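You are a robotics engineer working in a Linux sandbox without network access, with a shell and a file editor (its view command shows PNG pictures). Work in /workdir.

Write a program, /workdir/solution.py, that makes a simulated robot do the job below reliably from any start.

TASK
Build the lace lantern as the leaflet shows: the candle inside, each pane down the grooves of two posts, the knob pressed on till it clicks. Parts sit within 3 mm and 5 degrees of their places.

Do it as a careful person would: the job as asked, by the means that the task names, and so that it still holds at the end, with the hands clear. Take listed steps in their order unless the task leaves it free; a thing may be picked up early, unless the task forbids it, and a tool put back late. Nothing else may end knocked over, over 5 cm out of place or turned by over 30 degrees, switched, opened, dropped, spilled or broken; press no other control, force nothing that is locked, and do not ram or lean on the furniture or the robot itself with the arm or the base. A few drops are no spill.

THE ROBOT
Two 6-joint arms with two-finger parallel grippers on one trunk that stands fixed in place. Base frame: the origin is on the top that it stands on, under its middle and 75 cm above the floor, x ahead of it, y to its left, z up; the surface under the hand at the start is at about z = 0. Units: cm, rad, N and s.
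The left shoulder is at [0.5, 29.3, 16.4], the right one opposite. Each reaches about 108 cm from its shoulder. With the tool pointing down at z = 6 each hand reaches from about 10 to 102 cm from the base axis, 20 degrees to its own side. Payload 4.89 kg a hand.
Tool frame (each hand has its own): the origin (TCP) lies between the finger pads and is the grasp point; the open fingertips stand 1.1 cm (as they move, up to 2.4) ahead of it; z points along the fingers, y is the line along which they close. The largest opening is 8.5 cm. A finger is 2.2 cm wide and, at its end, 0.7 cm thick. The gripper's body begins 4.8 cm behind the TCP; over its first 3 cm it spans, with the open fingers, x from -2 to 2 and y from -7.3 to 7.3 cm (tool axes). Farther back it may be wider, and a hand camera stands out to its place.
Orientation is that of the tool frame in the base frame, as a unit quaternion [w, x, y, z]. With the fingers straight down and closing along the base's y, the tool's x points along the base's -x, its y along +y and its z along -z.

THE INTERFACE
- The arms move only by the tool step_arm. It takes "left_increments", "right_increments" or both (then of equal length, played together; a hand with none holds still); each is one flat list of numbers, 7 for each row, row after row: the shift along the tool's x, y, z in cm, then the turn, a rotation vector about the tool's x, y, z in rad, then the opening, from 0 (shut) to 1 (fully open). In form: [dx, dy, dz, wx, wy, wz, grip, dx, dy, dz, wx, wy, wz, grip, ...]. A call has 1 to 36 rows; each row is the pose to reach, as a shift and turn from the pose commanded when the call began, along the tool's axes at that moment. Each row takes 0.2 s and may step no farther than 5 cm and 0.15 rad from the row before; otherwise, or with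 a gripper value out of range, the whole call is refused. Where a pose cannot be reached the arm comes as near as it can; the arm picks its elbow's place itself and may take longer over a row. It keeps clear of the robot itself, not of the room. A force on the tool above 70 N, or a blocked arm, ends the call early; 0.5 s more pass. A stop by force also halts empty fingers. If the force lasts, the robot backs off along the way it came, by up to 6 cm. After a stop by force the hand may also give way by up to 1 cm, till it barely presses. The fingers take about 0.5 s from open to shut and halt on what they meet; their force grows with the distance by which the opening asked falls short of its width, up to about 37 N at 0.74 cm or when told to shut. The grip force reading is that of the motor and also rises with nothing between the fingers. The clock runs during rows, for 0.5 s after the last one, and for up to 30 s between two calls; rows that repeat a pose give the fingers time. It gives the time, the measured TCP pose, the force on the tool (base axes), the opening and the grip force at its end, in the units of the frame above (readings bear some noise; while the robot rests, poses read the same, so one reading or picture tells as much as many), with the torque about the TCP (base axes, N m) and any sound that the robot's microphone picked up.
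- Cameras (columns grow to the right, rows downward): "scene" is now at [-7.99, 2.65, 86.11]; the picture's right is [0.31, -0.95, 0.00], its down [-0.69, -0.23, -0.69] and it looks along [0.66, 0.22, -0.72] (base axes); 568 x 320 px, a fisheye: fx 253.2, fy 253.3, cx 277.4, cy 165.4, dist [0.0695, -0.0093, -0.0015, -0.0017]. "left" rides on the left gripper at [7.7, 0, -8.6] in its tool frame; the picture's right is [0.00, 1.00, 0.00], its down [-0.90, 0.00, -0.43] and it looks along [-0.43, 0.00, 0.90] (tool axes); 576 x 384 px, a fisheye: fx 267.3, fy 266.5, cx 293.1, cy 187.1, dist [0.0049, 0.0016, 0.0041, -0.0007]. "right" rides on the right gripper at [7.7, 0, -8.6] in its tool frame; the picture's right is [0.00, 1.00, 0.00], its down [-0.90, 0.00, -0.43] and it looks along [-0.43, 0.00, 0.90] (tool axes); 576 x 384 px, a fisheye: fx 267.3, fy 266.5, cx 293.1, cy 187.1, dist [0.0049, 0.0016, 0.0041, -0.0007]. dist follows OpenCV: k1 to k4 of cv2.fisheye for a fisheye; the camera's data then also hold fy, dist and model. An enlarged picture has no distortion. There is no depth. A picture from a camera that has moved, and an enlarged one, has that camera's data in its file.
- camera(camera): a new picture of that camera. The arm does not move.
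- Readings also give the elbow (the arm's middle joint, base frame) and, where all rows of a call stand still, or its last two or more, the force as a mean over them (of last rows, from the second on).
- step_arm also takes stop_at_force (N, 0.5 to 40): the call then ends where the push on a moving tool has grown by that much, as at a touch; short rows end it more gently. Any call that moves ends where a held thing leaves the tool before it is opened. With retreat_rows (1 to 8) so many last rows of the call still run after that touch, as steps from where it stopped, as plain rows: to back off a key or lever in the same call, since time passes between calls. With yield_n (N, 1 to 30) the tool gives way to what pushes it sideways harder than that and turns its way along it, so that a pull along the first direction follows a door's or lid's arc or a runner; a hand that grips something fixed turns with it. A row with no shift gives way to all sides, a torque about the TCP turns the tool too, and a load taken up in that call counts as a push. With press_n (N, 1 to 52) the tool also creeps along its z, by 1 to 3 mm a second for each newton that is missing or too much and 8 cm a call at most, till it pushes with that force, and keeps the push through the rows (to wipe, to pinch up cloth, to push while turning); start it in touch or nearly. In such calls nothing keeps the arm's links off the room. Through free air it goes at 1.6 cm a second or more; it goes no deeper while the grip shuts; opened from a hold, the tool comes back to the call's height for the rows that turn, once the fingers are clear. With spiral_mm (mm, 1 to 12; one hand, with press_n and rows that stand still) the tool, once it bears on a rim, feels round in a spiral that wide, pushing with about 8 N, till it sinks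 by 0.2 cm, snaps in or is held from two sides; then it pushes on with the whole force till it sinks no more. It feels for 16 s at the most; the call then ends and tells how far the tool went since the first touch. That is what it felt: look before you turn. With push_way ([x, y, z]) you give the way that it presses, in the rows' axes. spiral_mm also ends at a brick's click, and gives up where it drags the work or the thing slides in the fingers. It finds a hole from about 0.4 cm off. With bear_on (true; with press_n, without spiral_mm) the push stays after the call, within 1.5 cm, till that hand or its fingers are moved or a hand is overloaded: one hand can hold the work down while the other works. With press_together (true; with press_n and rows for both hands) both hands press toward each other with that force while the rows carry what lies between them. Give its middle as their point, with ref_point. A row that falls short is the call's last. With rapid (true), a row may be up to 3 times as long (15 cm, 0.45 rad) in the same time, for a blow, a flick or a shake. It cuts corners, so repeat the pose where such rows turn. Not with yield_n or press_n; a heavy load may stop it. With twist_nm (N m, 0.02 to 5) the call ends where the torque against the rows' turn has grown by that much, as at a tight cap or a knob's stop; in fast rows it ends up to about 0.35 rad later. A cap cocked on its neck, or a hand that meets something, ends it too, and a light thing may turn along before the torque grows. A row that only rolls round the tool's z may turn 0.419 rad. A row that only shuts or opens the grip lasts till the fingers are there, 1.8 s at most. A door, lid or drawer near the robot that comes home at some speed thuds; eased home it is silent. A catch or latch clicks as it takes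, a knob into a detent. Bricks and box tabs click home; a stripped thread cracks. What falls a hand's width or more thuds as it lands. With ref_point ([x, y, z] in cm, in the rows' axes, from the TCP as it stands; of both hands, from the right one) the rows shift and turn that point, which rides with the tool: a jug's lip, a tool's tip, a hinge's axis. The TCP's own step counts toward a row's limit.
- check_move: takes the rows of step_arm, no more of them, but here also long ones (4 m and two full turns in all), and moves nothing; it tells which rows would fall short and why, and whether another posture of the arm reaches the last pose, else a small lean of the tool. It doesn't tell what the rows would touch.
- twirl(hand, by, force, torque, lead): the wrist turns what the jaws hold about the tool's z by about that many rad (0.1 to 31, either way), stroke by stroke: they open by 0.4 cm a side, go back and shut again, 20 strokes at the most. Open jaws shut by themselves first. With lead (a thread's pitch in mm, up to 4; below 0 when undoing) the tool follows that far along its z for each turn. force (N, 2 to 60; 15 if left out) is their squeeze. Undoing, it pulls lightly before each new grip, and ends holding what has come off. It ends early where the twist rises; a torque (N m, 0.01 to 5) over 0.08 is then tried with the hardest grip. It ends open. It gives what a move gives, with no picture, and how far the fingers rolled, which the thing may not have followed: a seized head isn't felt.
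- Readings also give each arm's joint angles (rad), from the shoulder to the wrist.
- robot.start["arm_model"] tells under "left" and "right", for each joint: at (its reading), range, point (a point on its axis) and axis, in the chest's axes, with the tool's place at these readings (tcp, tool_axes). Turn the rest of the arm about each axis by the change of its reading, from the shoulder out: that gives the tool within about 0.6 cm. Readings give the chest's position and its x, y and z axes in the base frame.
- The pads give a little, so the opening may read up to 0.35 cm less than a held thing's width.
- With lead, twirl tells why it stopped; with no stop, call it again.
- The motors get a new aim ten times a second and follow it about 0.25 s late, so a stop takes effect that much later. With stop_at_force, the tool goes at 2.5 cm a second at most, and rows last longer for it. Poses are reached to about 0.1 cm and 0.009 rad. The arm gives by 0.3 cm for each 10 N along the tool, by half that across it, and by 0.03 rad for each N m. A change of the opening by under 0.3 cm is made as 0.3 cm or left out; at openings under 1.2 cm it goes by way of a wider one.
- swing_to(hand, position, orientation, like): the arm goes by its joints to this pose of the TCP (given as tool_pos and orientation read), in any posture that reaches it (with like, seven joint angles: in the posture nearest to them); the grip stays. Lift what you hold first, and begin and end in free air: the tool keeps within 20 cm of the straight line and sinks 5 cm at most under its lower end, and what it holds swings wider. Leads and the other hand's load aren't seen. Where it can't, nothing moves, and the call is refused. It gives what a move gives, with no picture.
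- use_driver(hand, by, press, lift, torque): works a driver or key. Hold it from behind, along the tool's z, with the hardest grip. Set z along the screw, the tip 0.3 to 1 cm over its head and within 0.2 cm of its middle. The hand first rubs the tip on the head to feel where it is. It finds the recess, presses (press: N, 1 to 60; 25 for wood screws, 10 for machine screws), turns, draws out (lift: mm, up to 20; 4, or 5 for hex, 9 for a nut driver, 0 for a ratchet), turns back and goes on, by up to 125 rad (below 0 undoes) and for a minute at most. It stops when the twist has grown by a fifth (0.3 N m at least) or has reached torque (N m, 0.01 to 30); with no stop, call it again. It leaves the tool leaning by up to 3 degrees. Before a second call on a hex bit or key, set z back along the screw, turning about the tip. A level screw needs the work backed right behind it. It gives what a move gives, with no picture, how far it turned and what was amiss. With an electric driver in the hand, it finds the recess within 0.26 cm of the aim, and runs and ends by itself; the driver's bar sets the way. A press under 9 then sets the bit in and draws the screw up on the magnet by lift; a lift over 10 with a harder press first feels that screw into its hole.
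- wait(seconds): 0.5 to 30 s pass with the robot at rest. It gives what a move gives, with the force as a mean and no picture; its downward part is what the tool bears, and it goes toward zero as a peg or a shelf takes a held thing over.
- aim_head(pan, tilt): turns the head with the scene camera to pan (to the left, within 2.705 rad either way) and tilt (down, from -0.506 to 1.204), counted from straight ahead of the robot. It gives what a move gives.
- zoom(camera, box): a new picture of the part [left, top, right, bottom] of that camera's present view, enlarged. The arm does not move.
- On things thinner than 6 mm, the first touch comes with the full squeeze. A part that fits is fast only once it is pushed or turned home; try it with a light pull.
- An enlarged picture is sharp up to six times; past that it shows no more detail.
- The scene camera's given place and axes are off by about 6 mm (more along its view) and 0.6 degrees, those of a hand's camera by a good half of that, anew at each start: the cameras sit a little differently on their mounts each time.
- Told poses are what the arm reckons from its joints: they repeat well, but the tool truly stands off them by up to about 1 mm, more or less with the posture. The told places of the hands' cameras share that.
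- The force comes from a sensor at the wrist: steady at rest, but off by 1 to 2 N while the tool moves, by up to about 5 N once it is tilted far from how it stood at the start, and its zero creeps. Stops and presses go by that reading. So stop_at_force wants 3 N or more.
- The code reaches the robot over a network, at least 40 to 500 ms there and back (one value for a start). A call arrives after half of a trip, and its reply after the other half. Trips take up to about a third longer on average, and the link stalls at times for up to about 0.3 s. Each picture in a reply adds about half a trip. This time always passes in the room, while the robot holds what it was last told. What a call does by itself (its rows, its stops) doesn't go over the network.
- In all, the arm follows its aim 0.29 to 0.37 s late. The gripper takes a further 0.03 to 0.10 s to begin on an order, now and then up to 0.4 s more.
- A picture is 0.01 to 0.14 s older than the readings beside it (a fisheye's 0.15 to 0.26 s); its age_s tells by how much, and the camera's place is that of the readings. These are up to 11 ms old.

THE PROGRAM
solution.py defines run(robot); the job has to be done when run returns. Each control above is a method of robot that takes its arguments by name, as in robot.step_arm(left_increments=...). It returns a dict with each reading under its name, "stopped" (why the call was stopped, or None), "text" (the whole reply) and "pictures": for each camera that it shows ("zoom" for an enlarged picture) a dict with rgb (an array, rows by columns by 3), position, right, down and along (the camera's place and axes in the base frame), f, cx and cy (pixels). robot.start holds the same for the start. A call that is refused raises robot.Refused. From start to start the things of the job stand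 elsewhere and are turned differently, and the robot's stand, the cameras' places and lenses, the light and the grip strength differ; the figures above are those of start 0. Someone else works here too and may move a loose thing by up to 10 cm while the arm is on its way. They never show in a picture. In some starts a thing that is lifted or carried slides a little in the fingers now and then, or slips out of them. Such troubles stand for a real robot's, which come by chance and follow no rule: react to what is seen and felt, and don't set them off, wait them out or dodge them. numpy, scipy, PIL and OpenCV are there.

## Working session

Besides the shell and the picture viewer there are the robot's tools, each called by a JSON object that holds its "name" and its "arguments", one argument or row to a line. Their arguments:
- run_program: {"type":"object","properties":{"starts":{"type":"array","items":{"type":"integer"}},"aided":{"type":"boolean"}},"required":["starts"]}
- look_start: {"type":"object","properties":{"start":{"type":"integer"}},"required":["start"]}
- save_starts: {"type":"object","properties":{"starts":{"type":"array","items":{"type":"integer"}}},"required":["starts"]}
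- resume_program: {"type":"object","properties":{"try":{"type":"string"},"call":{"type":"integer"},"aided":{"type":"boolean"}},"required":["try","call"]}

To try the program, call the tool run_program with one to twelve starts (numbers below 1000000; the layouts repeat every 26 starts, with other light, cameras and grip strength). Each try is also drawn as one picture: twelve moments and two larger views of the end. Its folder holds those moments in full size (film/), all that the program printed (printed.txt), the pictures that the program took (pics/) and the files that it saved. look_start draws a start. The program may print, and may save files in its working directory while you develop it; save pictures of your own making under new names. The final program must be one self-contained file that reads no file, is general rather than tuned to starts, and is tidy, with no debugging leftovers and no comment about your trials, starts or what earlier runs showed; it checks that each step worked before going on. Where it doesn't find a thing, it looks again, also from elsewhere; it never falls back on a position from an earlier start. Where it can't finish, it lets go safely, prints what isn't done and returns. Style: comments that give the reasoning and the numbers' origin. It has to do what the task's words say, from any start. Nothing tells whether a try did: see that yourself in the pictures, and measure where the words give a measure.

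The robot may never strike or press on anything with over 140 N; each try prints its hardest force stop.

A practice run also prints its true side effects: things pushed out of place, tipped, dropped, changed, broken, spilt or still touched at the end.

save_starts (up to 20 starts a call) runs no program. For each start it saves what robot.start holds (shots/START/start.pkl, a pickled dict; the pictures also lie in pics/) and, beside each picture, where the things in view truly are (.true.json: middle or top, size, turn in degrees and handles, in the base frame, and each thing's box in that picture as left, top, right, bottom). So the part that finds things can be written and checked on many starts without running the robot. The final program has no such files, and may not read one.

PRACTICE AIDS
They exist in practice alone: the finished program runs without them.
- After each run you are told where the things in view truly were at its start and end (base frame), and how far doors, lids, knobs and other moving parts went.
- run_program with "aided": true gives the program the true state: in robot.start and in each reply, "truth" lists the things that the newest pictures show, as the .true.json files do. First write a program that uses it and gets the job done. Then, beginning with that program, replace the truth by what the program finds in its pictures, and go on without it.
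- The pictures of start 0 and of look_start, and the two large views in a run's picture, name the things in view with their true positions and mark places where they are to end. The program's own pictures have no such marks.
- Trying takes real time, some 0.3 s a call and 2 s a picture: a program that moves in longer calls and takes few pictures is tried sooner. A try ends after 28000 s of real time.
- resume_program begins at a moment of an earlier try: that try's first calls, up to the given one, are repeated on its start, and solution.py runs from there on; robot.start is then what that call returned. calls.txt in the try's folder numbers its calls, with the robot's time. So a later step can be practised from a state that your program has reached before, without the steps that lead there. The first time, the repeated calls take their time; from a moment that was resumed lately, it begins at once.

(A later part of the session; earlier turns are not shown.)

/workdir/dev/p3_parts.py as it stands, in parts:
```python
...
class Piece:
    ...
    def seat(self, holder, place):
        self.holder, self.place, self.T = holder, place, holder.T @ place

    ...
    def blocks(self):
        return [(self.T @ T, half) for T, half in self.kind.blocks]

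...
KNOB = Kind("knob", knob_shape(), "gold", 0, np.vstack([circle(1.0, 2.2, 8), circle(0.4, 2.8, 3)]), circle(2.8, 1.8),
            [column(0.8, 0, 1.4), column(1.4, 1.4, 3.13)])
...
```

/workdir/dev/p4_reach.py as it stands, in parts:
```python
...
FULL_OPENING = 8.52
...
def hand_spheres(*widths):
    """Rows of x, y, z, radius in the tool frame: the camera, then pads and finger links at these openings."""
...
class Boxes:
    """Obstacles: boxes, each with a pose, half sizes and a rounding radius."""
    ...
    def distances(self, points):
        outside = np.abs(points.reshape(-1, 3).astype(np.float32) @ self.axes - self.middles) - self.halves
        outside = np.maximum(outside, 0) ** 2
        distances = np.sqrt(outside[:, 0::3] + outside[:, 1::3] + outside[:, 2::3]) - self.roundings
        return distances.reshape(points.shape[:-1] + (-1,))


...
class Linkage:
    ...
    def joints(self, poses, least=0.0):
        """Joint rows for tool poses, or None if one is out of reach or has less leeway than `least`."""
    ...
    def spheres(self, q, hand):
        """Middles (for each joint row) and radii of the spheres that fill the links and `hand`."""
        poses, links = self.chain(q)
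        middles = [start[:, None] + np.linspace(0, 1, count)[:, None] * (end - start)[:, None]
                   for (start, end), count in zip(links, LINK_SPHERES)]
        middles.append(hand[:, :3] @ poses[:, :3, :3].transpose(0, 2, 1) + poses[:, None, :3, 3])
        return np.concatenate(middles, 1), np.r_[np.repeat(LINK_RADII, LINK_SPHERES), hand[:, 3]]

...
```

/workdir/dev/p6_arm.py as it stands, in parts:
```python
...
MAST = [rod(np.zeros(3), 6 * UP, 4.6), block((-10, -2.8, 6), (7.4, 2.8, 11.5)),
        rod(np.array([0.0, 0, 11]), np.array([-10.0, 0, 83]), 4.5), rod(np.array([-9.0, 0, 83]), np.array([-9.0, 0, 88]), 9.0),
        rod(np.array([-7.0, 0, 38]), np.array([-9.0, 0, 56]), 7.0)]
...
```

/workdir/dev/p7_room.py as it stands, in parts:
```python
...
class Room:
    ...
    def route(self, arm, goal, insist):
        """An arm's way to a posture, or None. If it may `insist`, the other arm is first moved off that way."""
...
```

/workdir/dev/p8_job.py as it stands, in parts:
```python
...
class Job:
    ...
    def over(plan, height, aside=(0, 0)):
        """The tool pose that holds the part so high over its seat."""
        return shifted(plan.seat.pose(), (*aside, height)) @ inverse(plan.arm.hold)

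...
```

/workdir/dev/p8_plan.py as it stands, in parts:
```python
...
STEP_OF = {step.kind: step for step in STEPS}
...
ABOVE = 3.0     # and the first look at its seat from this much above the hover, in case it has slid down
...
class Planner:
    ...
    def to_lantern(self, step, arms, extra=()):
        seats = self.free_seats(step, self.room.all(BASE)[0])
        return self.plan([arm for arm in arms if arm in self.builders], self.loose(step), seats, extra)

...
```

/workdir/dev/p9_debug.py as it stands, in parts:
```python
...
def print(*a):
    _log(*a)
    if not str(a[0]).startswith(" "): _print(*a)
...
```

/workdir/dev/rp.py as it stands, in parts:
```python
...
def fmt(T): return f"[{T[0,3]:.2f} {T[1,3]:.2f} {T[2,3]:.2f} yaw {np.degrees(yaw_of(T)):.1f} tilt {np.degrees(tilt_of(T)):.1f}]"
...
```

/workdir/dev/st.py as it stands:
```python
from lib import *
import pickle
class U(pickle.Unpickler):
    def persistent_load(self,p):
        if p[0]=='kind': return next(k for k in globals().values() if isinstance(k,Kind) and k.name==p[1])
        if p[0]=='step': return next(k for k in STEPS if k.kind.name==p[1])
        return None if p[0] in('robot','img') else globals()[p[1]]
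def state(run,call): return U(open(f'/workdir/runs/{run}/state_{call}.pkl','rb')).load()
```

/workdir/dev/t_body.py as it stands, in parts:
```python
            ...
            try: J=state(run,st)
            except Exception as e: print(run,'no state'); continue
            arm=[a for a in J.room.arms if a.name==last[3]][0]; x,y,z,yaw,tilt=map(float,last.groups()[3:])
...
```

```bash
cd /workdir/dev; python3 - <<'E'
s=open('t_body.py').read()
a=s.index("                d=Boxes"); b=s.index("            print(run")
s=s[:a]+'''                d=Boxes(MAST+[arm.partner.linkage.foot]).distances(mid)[0]-r[:,None]; i=np.unravel_index(d.argmin(),d.shape)
                f=Boxes([arm.linkage.foot]).distances(mid)[0,16:,0]-r[16:]
                own=np.linalg.norm(mid[0,25:,None]-mid[0,None,:12],axis=2)-r[25:,None]-r[None,:12]; j=np.unravel_index(own.argmin(),own.shape)
                out.append(f'\\n    elbow {q[0,2]:.2f} mast/partner {d.min():.1f} sph {i[0]} box {i[1]} | own foot {f.min():.1f} sph {16+f.argmin()} | own {own.min():.1f} {25+j[0]}-{j[1]}')
'''+s[b:]
open('t_body.py','w').write(s)
E
python3 t_body.py
```

```text
025_start25 fetch candle right (16.8, 37.42, 3.75, -30.0, 28.6) row 2 1.0 
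    elbow 0.81 mast/partner -8.3 sph 12 box 4 | own foot 30.7 sph 16 | own 26.9 29-11 
    elbow 1.27 mast/partner 1.6 sph 12 box 2 | own foot 30.5 sph 16 | own 27.3 29-11
026_start25 fetch candle right (16.76, 37.34, 3.75, -30.0, 28.6) row 2 0.9 
    elbow 0.82 mast/partner -8.2 sph 12 box 4 | own foot 30.7 sph 16 | own 26.9 29-11 
    elbow 1.27 mast/partner 1.7 sph 12 box 2 | own foot 30.5 sph 16 | own 27.3 29-11
027_start51 fetch candle right (16.5, 37.26, 3.75, -30.0, 28.6) row 2 1.0 
    elbow 0.82 mast/partner -8.3 sph 12 box 4 | own foot 30.7 sph 16 | own 26.9 29-11 
    elbow 1.28 mast/partner 1.6 sph 12 box 2 | own foot 30.5 sph 16 | own 27.3 29-11
028_start61 fetch candle right (8.02, 27.55, 3.76, 150.0, 14.3) row 11 0.4 
    elbow 1.61 mast/partner 2.2 sph 12 box 4 | own foot 30.4 sph 16 | own 27.5 29-10 
    elbow 1.40 mast/partner -0.6 sph 12 box 4 | own foot 30.5 sph 16 | own 27.2 29-11
028_start69 fetch knob right (23.43, -39.06, 2.96, 30.0, 14.3) row 7 0.5 
    elbow 2.78 mast/partner 7.2 sph 12 box 4 | own foot 2.8 sph 24 | own 2.0 29-5
028_start70 fetch knob right (21.93, -37.38, 2.96, 30.0, 14.3) row 6 0.6 
    elbow 2.80 mast/partner 7.5 sph 12 box 4 | own foot 2.2 sph 24 | own 1.6 29-5
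028_start77 fetch candle right (16.77, 37.3, 3.75, -30.0, 28.6) row 2 0.8 
    elbow 0.82 mast/partner -8.2 sph 12 box 4 | own foot 30.7 sph 16 | own 26.9 29-11 
    elbow 1.27 mast/partner 1.7 sph 12 box 2 | own foot 30.5 sph 16 | own 27.3 29-11
030_start87 fetch candle right (7.99, 27.5, 3.76, 150.0, 14.3) row 11 0.5 
    elbow 1.62 mast/partner 2.2 sph 12 box 4 | own foot 30.4 sph 16 | own 27.5 29-10 
    elbow 1.40 mast/partner -0.6 sph 12 box 4 | own foot 30.5 sph 16 | own 27.2 29-11
030_start87 fetch knob right (20.35, -47.89, 2.94, -150.0, 28.6) row 8 0.5 
    elbow 2.79 mast/partner 10.4 sph 12 box 4 | own foot 2.8 sph 24 | own 1.8 29-5
033_start103 fetch candle right (16.91, 37.47, 3.59, 150.0, 45.8) row 1 0.7 
    elbow 1.33 mast/partner 3.8 sph 37 box 5 | own foot 30.6 sph 16 | own 27.4 29-11 
    elbow 0.57 mast/partner -9.2 sph 35 box 5 | own foot 30.9 sph 16 | own 27.0 29-11
033_start95 fetch knob right (23.4, -39.03, 2.96, 30.0, 14.3) row 7 0.4 
    elbow 2.79 mast/partner 7.2 sph 12 box 4 | own foot 2.8 sph 24 | own 2.0 29-5
033_start96 fetch knob right (22.16, -37.42, 2.96, 30.0, 14.3) row 6 0.6 
    elbow 2.80 mast/partner 7.6 sph 12 box 4 | own foot 2.4 sph 24 | own 1.7 29-5
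033_start99 fetch cup left (23.28, 38.81, 2.88, -30.0, 14.3) row 4 0.5 
    elbow 2.79 mast/partner 7.3 sph 12 box 4 | own foot 2.7 sph 24 | own 1.9 29-5
```

```bash
cd /workdir/dev; python3 - <<'E'
s=open('t_body.py').read()
s=s.replace("Boxes(MAST+[arm.partner.linkage.foot])","Boxes([arm.partner.linkage.foot]+arm.partner.linkage.blocks(arm.partner.q)[:2])").replace("            out=[]\n","            out=[]\n            if last[2]!='candle': continue\n").replace("own foot {f.min():.1f}","each {d.min(0).round(1)} own foot {f.min():.1f}")
open('t_body2.py','w').write(s)
E
python3 t_body2.py; grep -A7 "fetch candle" ../runs/028_start61/log.txt ../runs/028_start77/log.txt -h | cut -c1-170
```

```text
025_start25 fetch candle right (16.8, 37.42, 3.75, -30.0, 28.6) row 2 1.0 
    elbow 0.81 mast/partner -7.2 sph 34 box 0 | each [-7.2 -5.5 -1.2] own foot 30.7 sph 16 | own 26.9 29-11 
    elbow 1.27 mast/partner 3.8 sph 47 box 0 | each [ 3.8  6.6 15.5] own foot 30.5 sph 16 | own 27.3 29-11
026_start25 fetch candle right (16.76, 37.34, 3.75, -30.0, 28.6) row 2 0.9 
    elbow 0.82 mast/partner -7.2 sph 34 box 0 | each [-7.2 -5.5 -1.3] own foot 30.7 sph 16 | own 26.9 29-11 
    elbow 1.27 mast/partner 3.9 sph 47 box 0 | each [ 3.9  6.6 15.5] own foot 30.5 sph 16 | own 27.3 29-11
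027_start51 fetch candle right (16.5, 37.26, 3.75, -30.0, 28.6) row 2 1.0 
    elbow 0.82 mast/partner -7.4 sph 34 box 0 | each [-7.4 -5.7  0.5] own foot 30.7 sph 16 | own 26.9 29-11 
    elbow 1.28 mast/partner 3.8 sph 47 box 0 | each [ 3.8  6.5 15.4] own foot 30.5 sph 16 | own 27.3 29-11
028_start61 fetch candle right (8.02, 27.55, 3.76, 150.0, 14.3) row 11 0.4 
    elbow 1.61 mast/partner 0.0 sph 37 box 1 | each [2.4 0.  2. ] own foot 30.4 sph 16 | own 27.5 29-10 
    elbow 1.40 mast/partner -2.3 sph 37 box 1 | each [ 0.3 -2.3 -1.1] own foot 30.5 sph 16 | own 27.2 29-11
028_start77 fetch candle right (16.77, 37.3, 3.75, -30.0, 28.6) row 2 0.8 
    elbow 0.82 mast/partner -7.2 sph 34 box 0 | each [-7.2 -5.5 -1.2] own foot 30.7 sph 16 | own 26.9 29-11 
    elbow 1.27 mast/partner 3.9 sph 47 box 0 | each [ 3.9  6.7 15.5] own foot 30.5 sph 16 | own 27.3 29-11
030_start87 fetch candle right (7.99, 27.5, 3.76, 150.0, 14.3) row 11 0.5 
    elbow 1.62 mast/partner -7.7 sph 37 box 1 | each [ 2.4 -7.7 -6.4] own foot 30.4 sph 16 | own 27.5 29-10 
    elbow 1.40 mast/partner -8.4 sph 35 box 1 | each [ 0.4 -8.4 -8.2] own foot 30.5 sph 16 | own 27.2 29-11
033_start103 fetch candle right (16.91, 37.47, 3.59, 150.0, 45.8) row 1 0.7 
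    elbow 1.33 mast/partner 3.8 sph 37 box 0 | each [ 3.8  4.8 15.4] own foot 30.6 sph 16 | own 27.4 29-11 
    elbow 0.57 mast/partner -9.2 sph 35 box 0 | each [-9.2 -8.  -4.5] own foot 30.9 sph 16 | own 27.0 29-11
  73.2 c61 fetch candle right [8.02 27.55 3.76 yaw 150.0 tilt 14.3]
  82.3 c66   anding#28 p35 candlex1 fit 0.84 col 0.93 d [-0.04 -0.16 -0.09] [0. 0. 0.] -> [7.84 27.47 -0.09 yaw 0.0 tilt 0.0]
  86.8 c71   anding#29 p36 candlex1 fit 0.81 col 0.87 d [ 0.07  0.   -0.06] [0. 0. 0.] -> [7.91 27.47 -0.06 yaw 0.0 tilt 0.0]
  91.6 c73   EXTRA {'right hand out of reach, approached as far as the arm can': "row 11 (row 11: the arm would meet the robot's body; short by 0.4 cm and 0.0 rad)"}
  95.6 c75 deliver candle right to base width 3.8 [30.48 -11.48 6.16 yaw 101.0 tilt 14.3]
 104.1 c80   e_held#30 p37 candlex1 fit 0.53 col 0.20 d [-0.18 -0.01  0.78] [-0.  2. -0.] -> [30.28 -11.41 6.82 yaw -49.2 tilt 0.2]
 104.1 c80   low_up#31 p37 basex2 fit 0.76 col 0.82 d [-0.02  0.01  0.  ] [0. 0. 0.] -> [30.43 -11.31 0.00 yaw 11.0 tilt 0.0]
 107.9 c83   e_held#32 p38 candlex1 fit 0.52 col -0.02 d [ 0.01 -0.01 -0.01] [0. 1. 0.] -> [30.31 -11.42 4.69 yaw -49.2 tilt 0.2]
--
  73.4 c64 fetch candle right [16.77 37.30 3.75 yaw -30.0 tilt 28.6]
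  85.9 c71   anding#31 p38 candlex1 fit 0.70 col 0.71 d [-0.02 -0.04  0.16] [0. 0. 0.] -> [16.44 37.44 0.16 yaw 0.0 tilt 0.0]
  87.8 c74   anding#32 p39 candlex1 fit 0.58 col 0.64 d [-0.18  0.11  0.12] [0. 0. 0.] -> [16.26 37.54 0.12 yaw 0.0 tilt 0.0]
  94.4 c78   EXTRA {'right hand out of reach, approached as far as the arm can': "row 2 (row 2: the arm would meet the robot's body; short by 0.8 cm and 0.0 rad)"}
  94.4 c78 Trying again: the right arm stopped short (None).
  94.4 c78 STATE candle
  94.4 c78 deliver candle right to base width 3.81 [23.79 -4.36 6.15 yaw -19.0 tilt 28.6]
  98.5 c81   e_held#33 p40 candlex1 fit 0.58 col 0.31 d [-0.09 -0.01 -0.2 ] [ 1.  6. -1.] -> [23.54 -4.24 7.74 yaw 10.9 tilt 0.5]
```

```bash
cd /workdir/dev; cat > t_b3.py <<'E'
exec(open('/workdir/dev/rp.py').read())
J=state('033_start97',421); room=J.room; arm=room.arms[1]; P=J.planner; P.failed=[]
plan=P.to_lantern(STEP_OF[KNOB],[arm]); T=J.over(plan,plan.seat.hover+ABOVE); print(fmt(T),T[:3,:3])
legs=room.route(arm,arm.linkage.joints(T)[0],False); q=np.vstack(legs)
for r in q[::4].tolist()+[q[-1]]:
    r=np.array(r); mid,rad=arm.linkage.spheres(r,hand_spheres(FULL_OPENING))
    d=Boxes(MAST+[arm.partner.linkage.foot]).distances(mid)[0]-rad[:,None]; i=np.unravel_index(d.argmin(),d.shape)
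    f=Boxes([arm.linkage.foot]).distances(mid)[0,16:,0]-rad[16:]
    own=np.linalg.norm(mid[0,25:,None]-mid[0,None,:12],axis=2)-rad[25:,None]-rad[None,:12]; j=np.unravel_index(own.argmin(),own.shape)
    fo=np.linalg.norm(mid[0,32:,None]-mid[0,None,16:25],axis=2)-rad[32:,None]-rad[None,16:25]; k=np.unravel_index(fo.argmin(),fo.shape)
    print(r.round(2),f'mast {d.min():.1f} sph {i[0]} box {i[1]} | own foot {f.min():.1f} {16+f.argmin()} | own {own.min():.1f} {25+j[0]}-{j[1]} | fore {fo.min():.1f} {32+k[0]}-{16+k[1]}')
E
python3 t_b3.py
```

```text
[22.32 -3.95 27.47 yaw 130.2 tilt 88.3] [[-0.019 -0.764  0.645]
 [ 0.022 -0.645 -0.764]
 [ 1.     0.     0.029]]
[ 0.69 -0.39  2.69  2.32  1.6  -2.24] mast 11.1 sph 46 box 1 | own foot 6.6 24 | own 5.1 29-5 | fore 7.6 33-24
[ 0.68 -0.36  2.65  2.2   1.65 -2.25] mast 12.1 sph 46 box 1 | own foot 8.2 24 | own 6.8 29-5 | fore 7.5 33-24
[ 0.67 -0.3   2.59  2.04  1.73 -2.26] mast 13.5 sph 46 box 1 | own foot 9.9 53 | own 8.6 29-6 | fore 7.5 33-24
[ 0.67 -0.25  2.54  1.88  1.8  -2.27] mast 15.0 sph 46 box 1 | own foot 8.6 47 | own 9.4 53-1 | fore 7.4 33-24
[ 0.66 -0.2   2.48  1.72  1.88 -2.28] mast 16.5 sph 46 box 1 | own foot 7.1 47 | own 8.9 53-1 | fore 7.2 34-24
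[ 0.65 -0.15  2.43  1.56  1.95 -2.29] mast 17.0 sph 29 box 2 | own foot 6.2 47 | own 7.8 47-0 | fore 6.9 34-24
[ 0.64 -0.1   2.37  1.4   2.02 -2.3 ] mast 17.7 sph 29 box 2 | own foot 6.0 47 | own 7.1 47-0 | fore 6.6 34-24
[ 0.63 -0.05  2.32  1.24  2.1  -2.31] mast 17.9 sph 12 box 4 | own foot 6.6 47 | own 7.7 47-0 | fore 6.3 34-24
[ 0.62 -0.    2.26  1.08  2.17 -2.32] mast 16.9 sph 12 box 4 | own foot 7.1 39 | own 8.5 39-0 | fore 6.0 34-24
[ 0.62  0.05  2.21  0.92  2.25 -2.33] mast 16.0 sph 12 box 4 | own foot 7.1 39 | own 8.1 39-0 | fore 5.6 35-24
[ 0.61  0.1   2.15  0.76  2.32 -2.34] mast 15.4 sph 12 box 4 | own foot 7.9 39 | own 9.1 39-0 | fore 5.1 35-24
[ 0.6   0.15  2.1   0.6   2.39 -2.35] mast 14.9 sph 12 box 4 | own foot 10.0 39 | own 11.3 39-0 | fore 4.0 54-23
[ 0.59  0.2   2.04  0.44  2.47 -2.36] mast 14.6 sph 12 box 4 | own foot 12.9 39 | own 14.2 45-0 | fore 3.0 54-23
[ 0.58  0.25  1.98  0.29  2.54 -2.37] mast 14.6 sph 12 box 4 | own foot 15.3 45 | own 16.7 45-0 | fore 2.2 54-23
[ 0.57  0.3   1.93  0.13  2.62 -2.38] mast 14.7 sph 12 box 4 | own foot 18.1 45 | own 18.0 46-7 | fore 1.6 54-23
[ 0.61  0.32  1.89  0.09  2.63 -2.27] mast 14.3 sph 12 box 4 | own foot 19.5 45 | own 19.0 46-7 | fore 1.0 54-23
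[ 0.68  0.33  1.84  0.1   2.62 -2.03] mast 13.3 sph 12 box 4 | own foot 21.1 45 | own 20.9 46-7 | fore 0.3 54-23
[ 0.75  0.34  1.79  0.11  2.61 -1.79] mast 12.3 sph 12 box 4 | own foot 23.2 45 | own 22.8 36-8 | fore 0.1 54-23
[ 0.83  0.35  1.74  0.13  2.6  -1.56] mast 11.4 sph 12 box 4 | own foot 25.7 45 | own 23.6 36-8 | fore -0.3 54-22
[ 0.9   0.36  1.69  0.14  2.59 -1.32] mast 10.6 sph 12 box 4 | own foot 28.2 39 | own 24.3 36-9 | fore -0.2 54-22
[ 0.97  0.37  1.64  0.15  2.58 -1.08] mast 9.9 sph 12 box 4 | own foot 30.3 17 | own 23.8 53-10 | fore 0.2 37-24
[ 1.05  0.38  1.59  0.16  2.56 -0.85] mast 9.3 sph 12 box 4 | own foot 30.3 16 | own 22.9 53-10 | fore -0.9 37-24
[ 1.12  0.39  1.54  0.17  2.55 -0.61] mast 8.9 sph 12 box 4 | own foot 30.3 16 | own 22.4 53-10 | fore -2.3 37-23
[ 1.19  0.41  1.49  0.18  2.54 -0.37] mast 8.6 sph 12 box 4 | own foot 30.3 16 | own 22.3 53-10 | fore -3.2 37-23
[ 1.26  0.42  1.44  0.2   2.53 -0.14] mast 8.4 sph 12 box 4 | own foot 30.3 16 | own 22.6 53-10 | fore -2.9 37-23
[1.32 0.42 1.4  0.2  2.52 0.04] mast 8.2 sph 34 box 2 | own foot 30.3 16 | own 23.2 53-10 | fore -2.5 37-22
[1.32 0.48 1.51 0.36 2.52 0.04] mast 6.6 sph 12 box 4 | own foot 30.3 16 | own 24.2 53-9 | fore -1.3 37-23
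[1.32 0.49 1.53 0.4  2.52 0.04] mast 6.1 sph 12 box 4 | own foot 30.3 16 | own 24.6 53-9 | fore -1.2 37-23
```

```bash
cd /workdir/dev; wc -l p*.py; cat build.sh; cat p0_head.py p1_geom.py p2_view.py
```

```text
     1 p0_head.py
    67 p1_geom.py
   274 p2_view.py
   257 p3_parts.py
   240 p4_reach.py
   434 p5_find.py
   230 p6_arm.py
   304 p7_room.py
   356 p8_job.py
   248 p8_plan.py
   134 p9_debug.py
  2545 total
#!/bin/bash
cd /workdir/dev
cat p0_head.py p1_geom.py p2_view.py p3_parts.py p4_reach.py p5_find.py p6_arm.py p7_room.py p8_plan.py p8_job.py > /workdir/solution.py
if [ "$1" != final ]; then cat p9_debug.py >> /workdir/solution.py; fi
python3 -c "import ast;ast.parse(open('/workdir/solution.py').read())"; wc -l /workdir/solution.py
"""Builds the lace lantern."""
import contextlib
import copy
import itertools

import cv2
import numpy as np
from numpy.linalg import inv as inverse
from scipy.spatial.transform import Rotation

# --------------------------------------------------------------------------
# Poses: 4 x 4 matrices, in cm
# --------------------------------------------------------------------------

UP = np.array([0.0, 0.0, 1.0])
QUARTER = np.pi / 2


def pose(position=(0, 0, 0), turn=(0, 0, 0)):
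    """The pose at a position, turned by a rotation vector."""
    T = np.eye(4)
    angle = np.linalg.norm(turn)
    if angle > 0:
        T[:3, :3] = cv2.Rodrigues(np.asarray(turn, float))[0]
    T[:3, 3] = position
    return T


def level(x, y, z, yaw=0.0):
    return pose((x, y, z), (0, 0, yaw))


def carry(T, points):
    return np.asarray(points, float) @ T[:3, :3].T + T[:3, 3]


def shifted(T, shift):
    result = T.copy()
    result[:3, 3] += shift
    return result


def turn_of(T):
    return Rotation.from_matrix(T[:3, :3]).as_rotvec()


def yaw_of(T):
    return np.arctan2(T[1, 0], T[0, 0])


def tilt_of(T):
    return np.arccos(np.clip(T[2, 2], -1, 1))


def wrap(angle, period=2 * np.pi):
    return (angle + period / 2) % period - period / 2


def unit(vectors):
    vectors = np.asarray(vectors, float)
    return vectors / np.maximum(np.linalg.norm(vectors, axis=-1, keepdims=True), 1e-12)


def fingers_down(position, yaw, lean=0.0):
    """Tool pose with the fingers down; its camera is on the side opposite to the heading `yaw`.

    A positive lean turns the fingers, about their closing line, toward the camera's side."""
    return level(*position, yaw) @ pose(turn=(0, np.pi + lean, 0))


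# --------------------------------------------------------------------------
# Pictures
# --------------------------------------------------------------------------

class View:
    """A picture with its camera. `told` is the camera's pose as the robot gives it."""

    def __init__(self, picture, mount=np.eye(4)):
        self.rgb = np.asarray(picture["rgb"])
        self.told = np.eye(4)
        axes = np.column_stack([picture["right"], picture["down"], picture["along"]])
        left, _, right = np.linalg.svd(axes)
        self.told[:3, :3], self.told[:3, 3] = left @ right, picture["position"]
        self.focal = np.array([picture["f"], picture.get("fy", picture["f"])], float)
        self.centre = np.array([picture["cx"], picture["cy"]], float)
        self.fisheye = np.asarray(picture["dist"]) if picture.get("model") == "fisheye" else None
        self.size = np.array(self.rgb.shape[1::-1])
        self.smooth = cv2.GaussianBlur(self.rgb.astype(np.float32), (0, 0), 0.8)
        self.screens, self.table = [], None
        self.remount(mount)

    def remount(self, mount):
        self.camera = self.told @ mount
        self.eye = self.camera[:3, 3]

    def project(self, points):
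        local = (np.asarray(points, float) - self.eye) @ self.camera[:3, :3]
        if self.fisheye is None:
            scale = 1 / np.maximum(local[..., 2], 1e-3)
        else:
            radius = np.maximum(np.hypot(local[..., 0], local[..., 1]), 1e-9)
            angle = np.minimum(np.arctan2(radius, local[..., 2]), 1.45)
            scale = self.bent(angle) / radius
        return local[..., :2] * scale[..., None] * self.focal + self.centre

    def bent(self, angle):
        k, square = self.fisheye, angle * angle
        return angle * (1 + square * (k[0] + square * (k[1] + square * (k[2] + square * k[3]))))

    def rays(self, pixels):
        flat = (np.asarray(pixels, float) - self.centre) / self.focal
        if self.fisheye is not None:
            radius = np.maximum(np.linalg.norm(flat, axis=-1), 1e-9)
            angles = np.linspace(0, 1.45, 300)
            flat = flat * (np.tan(np.interp(radius, self.bent(angles), angles)) / radius)[..., None]
        return unit(np.concatenate([flat, np.ones_like(flat[..., :1])], -1) @ self.camera[:3, :3].T)

    def on_plane(self, pixels, height):
        rays = self.rays(pixels)
        return self.eye + rays * ((height - self.eye[2]) / np.minimum(rays[..., 2], -1e-3))[..., None]

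    def holds(self, pixels, border=2):
        return np.all((pixels >= border) & (pixels <= self.size - 1 - border), axis=-1)

    def pixels_per_cm(self, point):
        return self.focal[0] / np.linalg.norm(point - self.eye)

    def shows(self, points, screens=(), grow=0.03):
        """Which points lie in the picture with neither the robot nor one of `screens` before them."""
        shown = self.holds(self.project(points), 3)
        if self.fisheye is not None:
            shown &= unit(points - self.eye) @ self.camera[:3, 2] > 0.55      # the lens's circle ends at 1 rad
        for screen in [*self.screens, *screens]:
            shown[shown] = ~screen.hides(points[shown], self.eye, grow)
        return shown

    def tints(self):
        """Log ratios of red and of blue to green, and the log of green. They are counted from the
        table top's ratios, which cancels the camera's cast."""
        red, green, blue = np.moveaxis(np.log(self.smooth + 4), 2, 0)
        return red - green - self.table[0], blue - green - self.table[1], green

    def colour(self, name):
        """Where the picture has a colour class."""
        warm, cold, green = self.tints()
        return {"wood": (np.abs(warm) < 0.1) & (np.abs(cold) < 0.12) & (green > np.log(35)),
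                "pale": (warm < -0.11) & (warm > -0.38) & (cold > -0.05) & (green > np.log(95)),
                "mint": (warm < -0.37) & (green > np.log(50)) & (cold < 0.32),
                "gold": (cold < -0.22) & (warm < 0.25) & (green > np.log(35)),
                "red": (warm + cold > 0.12) & (warm > -0.08) & (green > np.log(30))}[name]


def sample(image, pixels):
    """Bilinear samples of an image at an array of pixels of any shape."""
    flat = np.asarray(pixels, np.float32).reshape(-1, 2)
    padded = np.zeros((-(-max(len(flat), 1) // 1024) * 1024, 2), np.float32)
    padded[:len(flat)] = flat
    values = cv2.remap(image, padded.reshape(-1, 1024, 2), None, cv2.INTER_LINEAR,
                       borderMode=cv2.BORDER_REPLICATE)
    return values.reshape((-1,) + image.shape[2:])[:len(flat)].reshape(pixels.shape[:-1] + image.shape[2:])


# --------------------------------------------------------------------------
# Shapes: the edges a part shows and the solids that hide things behind them
# --------------------------------------------------------------------------

class Solid:
    """A convex solid, normals . x <= offsets."""

    def __init__(self, normals, offsets):
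        self.normals, self.offsets = np.asarray(normals, float), np.asarray(offsets, float)

    @staticmethod
    def box(low, high):
        return Solid(np.vstack([np.eye(3), -np.eye(3)]), np.r_[high, -np.asarray(low, float)])

    @staticmethod
    def taper(sides, radius0, z0, radius1, z1):
        """A frustum about z; the radii reach to the middles of its sides."""
        angles = 2 * np.pi * np.arange(sides) / sides
        slope = (radius1 - radius0) / (z1 - z0)
        normals = np.c_[np.cos(angles), np.sin(angles), np.full(sides, -slope)] / np.hypot(1, slope)
        offsets = np.full(sides, (radius0 - slope * z0) / np.hypot(1, slope))
        return Solid(np.vstack([normals, UP, -UP]), np.r_[offsets, z1, -z0])

    def moved(self, T):
        normals = self.normals @ T[:3, :3].T
        return Solid(normals, self.offsets + normals @ T[:3, 3])

    def hides(self, points, eye, grow=0.0):
        """Whether the lines from the points to the eye pass through the solid."""
        room = self.offsets + grow - points @ self.normals.T
        rate = (eye - points) @ self.normals.T
        when = room / np.where(np.abs(rate) < 1e-9, 1e-9, rate)
        enter = np.where(rate < 0, when, 0).max(-1)
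        leave = np.where(rate >= 0, when, 1).min(-1)
        return np.maximum(enter, 0) < np.minimum(leave, 1)


class Balls:
    """Spheres that hide things, for the robot's own links."""

    def __init__(self, middles, radii):
        self.middles, self.radii = middles, radii

    def hides(self, points, eye, grow=0.0):
        sight, middles = points - eye, self.middles - eye
        length = np.linalg.norm(sight, axis=1, keepdims=True)
        along = np.clip(sight / length @ middles.T, 0, None)
        nearest = np.minimum(along, length)
        gap = np.sum(middles ** 2, 1) - along ** 2 + (along - nearest) ** 2
        return np.any(gap < (self.radii + grow) ** 2, axis=1)


class Shape:
    def __init__(self):
        self.points, self.tangents = np.zeros((0, 3)), np.zeros((0, 3))
        self.barrels, self.solids = [], []

    def line(self, start, end, step):
        """An edge, sampled away from its ends, where other edges disturb the picture."""
        start, end = np.asarray(start, float), np.asarray(end, float)
        count = max(2, int(round(np.linalg.norm(end - start) / step)))
        share = (np.arange(count) + 1) / (count + 1)
        self.add(start + share[:, None] * (end - start), np.tile(unit(end - start), (count, 1)))

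    def loop(self, corners, step):
        for start, end in zip(corners, np.roll(corners, -1, axis=0)):
            self.line(start, end, step)

    def ring(self, radius, z, count, x=0.0, y=0.0):
        angles = 2 * np.pi * np.arange(count) / count
        cos, sin = np.cos(angles), np.sin(angles)
        self.add(np.c_[x + radius * cos, y + radius * sin, np.full(count, z)], np.c_[-sin, cos, 0 * cos])

    def barrel(self, radius0, z0, radius1, z1, count):
        """A round wall about z: its outline depends on where it is seen from."""
        self.barrels.append((radius0, z0, radius1, z1, count))
        self.solids.append(Solid.taper(20, radius0 * 0.985, z0, radius1 * 0.985, z1))

    def add(self, points, tangents):
        self.points = np.vstack([self.points, points])
        self.tangents = np.vstack([self.tangents, tangents])

    def edges(self, eye):
        """Edge points and directions that the shape itself leaves in view of an eye in its frame."""
        points, tangents = [self.points], [self.tangents]
        for radius0, z0, radius1, z1, count in self.barrels:
            at_eye = radius0 + (radius1 - radius0) * (eye[2] - z0) / (z1 - z0)
            distance = np.hypot(eye[0], eye[1])
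            if abs(at_eye) < distance:
                share = (np.arange(count) + 1) / (count + 1)
                for side in (-1, 1):
                    angle = np.arctan2(eye[1], eye[0]) + side * np.arccos(at_eye / distance)
                    way = np.array([np.cos(angle), np.sin(angle), 0])
                    start, end = radius0 * way + z0 * UP, radius1 * way + z1 * UP
                    points.append(start + share[:, None] * (end - start))
                    tangents.append(np.tile(unit(end - start), (count, 1)))
        points, tangents = np.vstack(points), np.vstack(tangents)
        hidden = np.zeros(len(points), bool)
        for solid in self.solids:
            hidden |= solid.hides(points, eye, -0.01)
        return points[~hidden], tangents[~hidden]


def square(half, z, x=0.0, y=0.0):
    return np.array([[x + half, y + half, z], [x - half, y + half, z],
                     [x - half, y - half, z], [x + half, y - half, z]])


# --------------------------------------------------------------------------
# Fitting a shape's edges to pictures
# --------------------------------------------------------------------------

def outline(view, shape, T, screens):
    """A shape's edge points in view, their pixels, the edges' directions there, and the share in view."""
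    points, tangents = shape.edges(carry(inverse(T), view.eye))
    world = carry(T, points)
    pixels = view.project(world)
    along = view.project(carry(T, points + 0.01 * tangents)) - pixels
    shown = view.shows(world, screens)
    # Edges seen nearly end on have no direction in the picture.
    keep = shown & (np.linalg.norm(along, axis=1) > 0.001 * view.pixels_per_cm(T[:3, 3]))
    return points[keep], pixels[keep], unit(along[keep]), shown.mean()


class Match:
    """For each edge point of a shape in view, the picture's edges across it within `reach` px."""

    def __init__(self, view, shape, T, reach, screens=()):
        self.view = view
        self.points, self.pixels, along, self.share = outline(view, shape, T, screens)
        self.normals = np.c_[-along[:, 1], along[:, 0]]
        steps = np.arange(-np.ceil(reach) - 2, np.ceil(reach) + 2.1, 1.0)
        across = self.pixels[:, None] + steps[:, None] * self.normals[:, None]
        profile = sum(sample(view.smooth, across + slide * along[:, None]) for slide in (-1.5, 0, 1.5)) / 3
        slope = np.linalg.norm(profile[:, 2:] - profile[:, :-2], axis=2) / 2
        before, middle, after = slope[:, :-2], slope[:, 1:-1], slope[:, 2:]
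        peak = (middle >= before) & (middle > after) & (middle > FAINTEST_EDGE)
        self.offsets = steps[2:-2] + 0.5 * (before - after) / np.minimum(before - 2 * middle + after, -1e-6) * peak
        self.strength = np.where(peak, middle / (middle + CLEAR_EDGE), 0)

    def shift(self, T):
        """How far, across the edges, the points have moved in the picture at another pose."""
        return np.sum((self.view.project(carry(T, self.points)) - self.pixels) * self.normals, axis=1)

    def misfit(self, T, spread):
        """Distance to each point's likeliest edge, and the weight that this pairing deserves."""
        gaps = self.shift(T)[:, None] - self.offsets
        likely = self.strength / (1 + (gaps / spread) ** 2) ** 2
        best = np.arange(len(gaps)), likely.argmax(axis=1)
        return gaps[best], likely[best]


FAINTEST_EDGE = 2.0     # grey levels per px; grain and wood pattern mostly stay below this
CLEAR_EDGE = 6.0        # an edge this steep gets half of the full weight


def settle(matches, place, start, slack, spread, rounds=6):
    """Gauss-Newton on the numbers x, with a prior of width `slack` about 0.

    place(x) gives the shape's pose for every match. Returns x and its covariance."""
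    x, slack = np.array(start, float), np.asarray(slack, float)
    free = np.flatnonzero(slack > 0)
    for _ in range(rounds):
        poses = place(x)
        pairs = [m.misfit(T, spread) for m, T in zip(matches, poses)]
        gaps, weights = (np.concatenate(column) for column in zip(*pairs))
        here = np.concatenate([m.shift(T) for m, T in zip(matches, poses)])
        columns = []
        for index in free:
            nudged = x.copy()
            nudged[index] += 1e-4
            columns.append((np.concatenate([m.shift(T) for m, T in zip(matches, place(nudged))]) - here) / 1e-4)
        J = np.column_stack(columns)
        weights = weights / spread ** 2
        information = J.T @ (J * weights[:, None]) + np.diag(slack[free] ** -2.0)
        x[free] -= np.linalg.solve(information, J.T @ (weights * gaps) + x[free] / slack[free] ** 2)
    place(x)
    doubt = np.zeros(len(x))
    doubt[free] = np.sqrt(np.diag(np.linalg.inv(information)))
    return x, doubt
```

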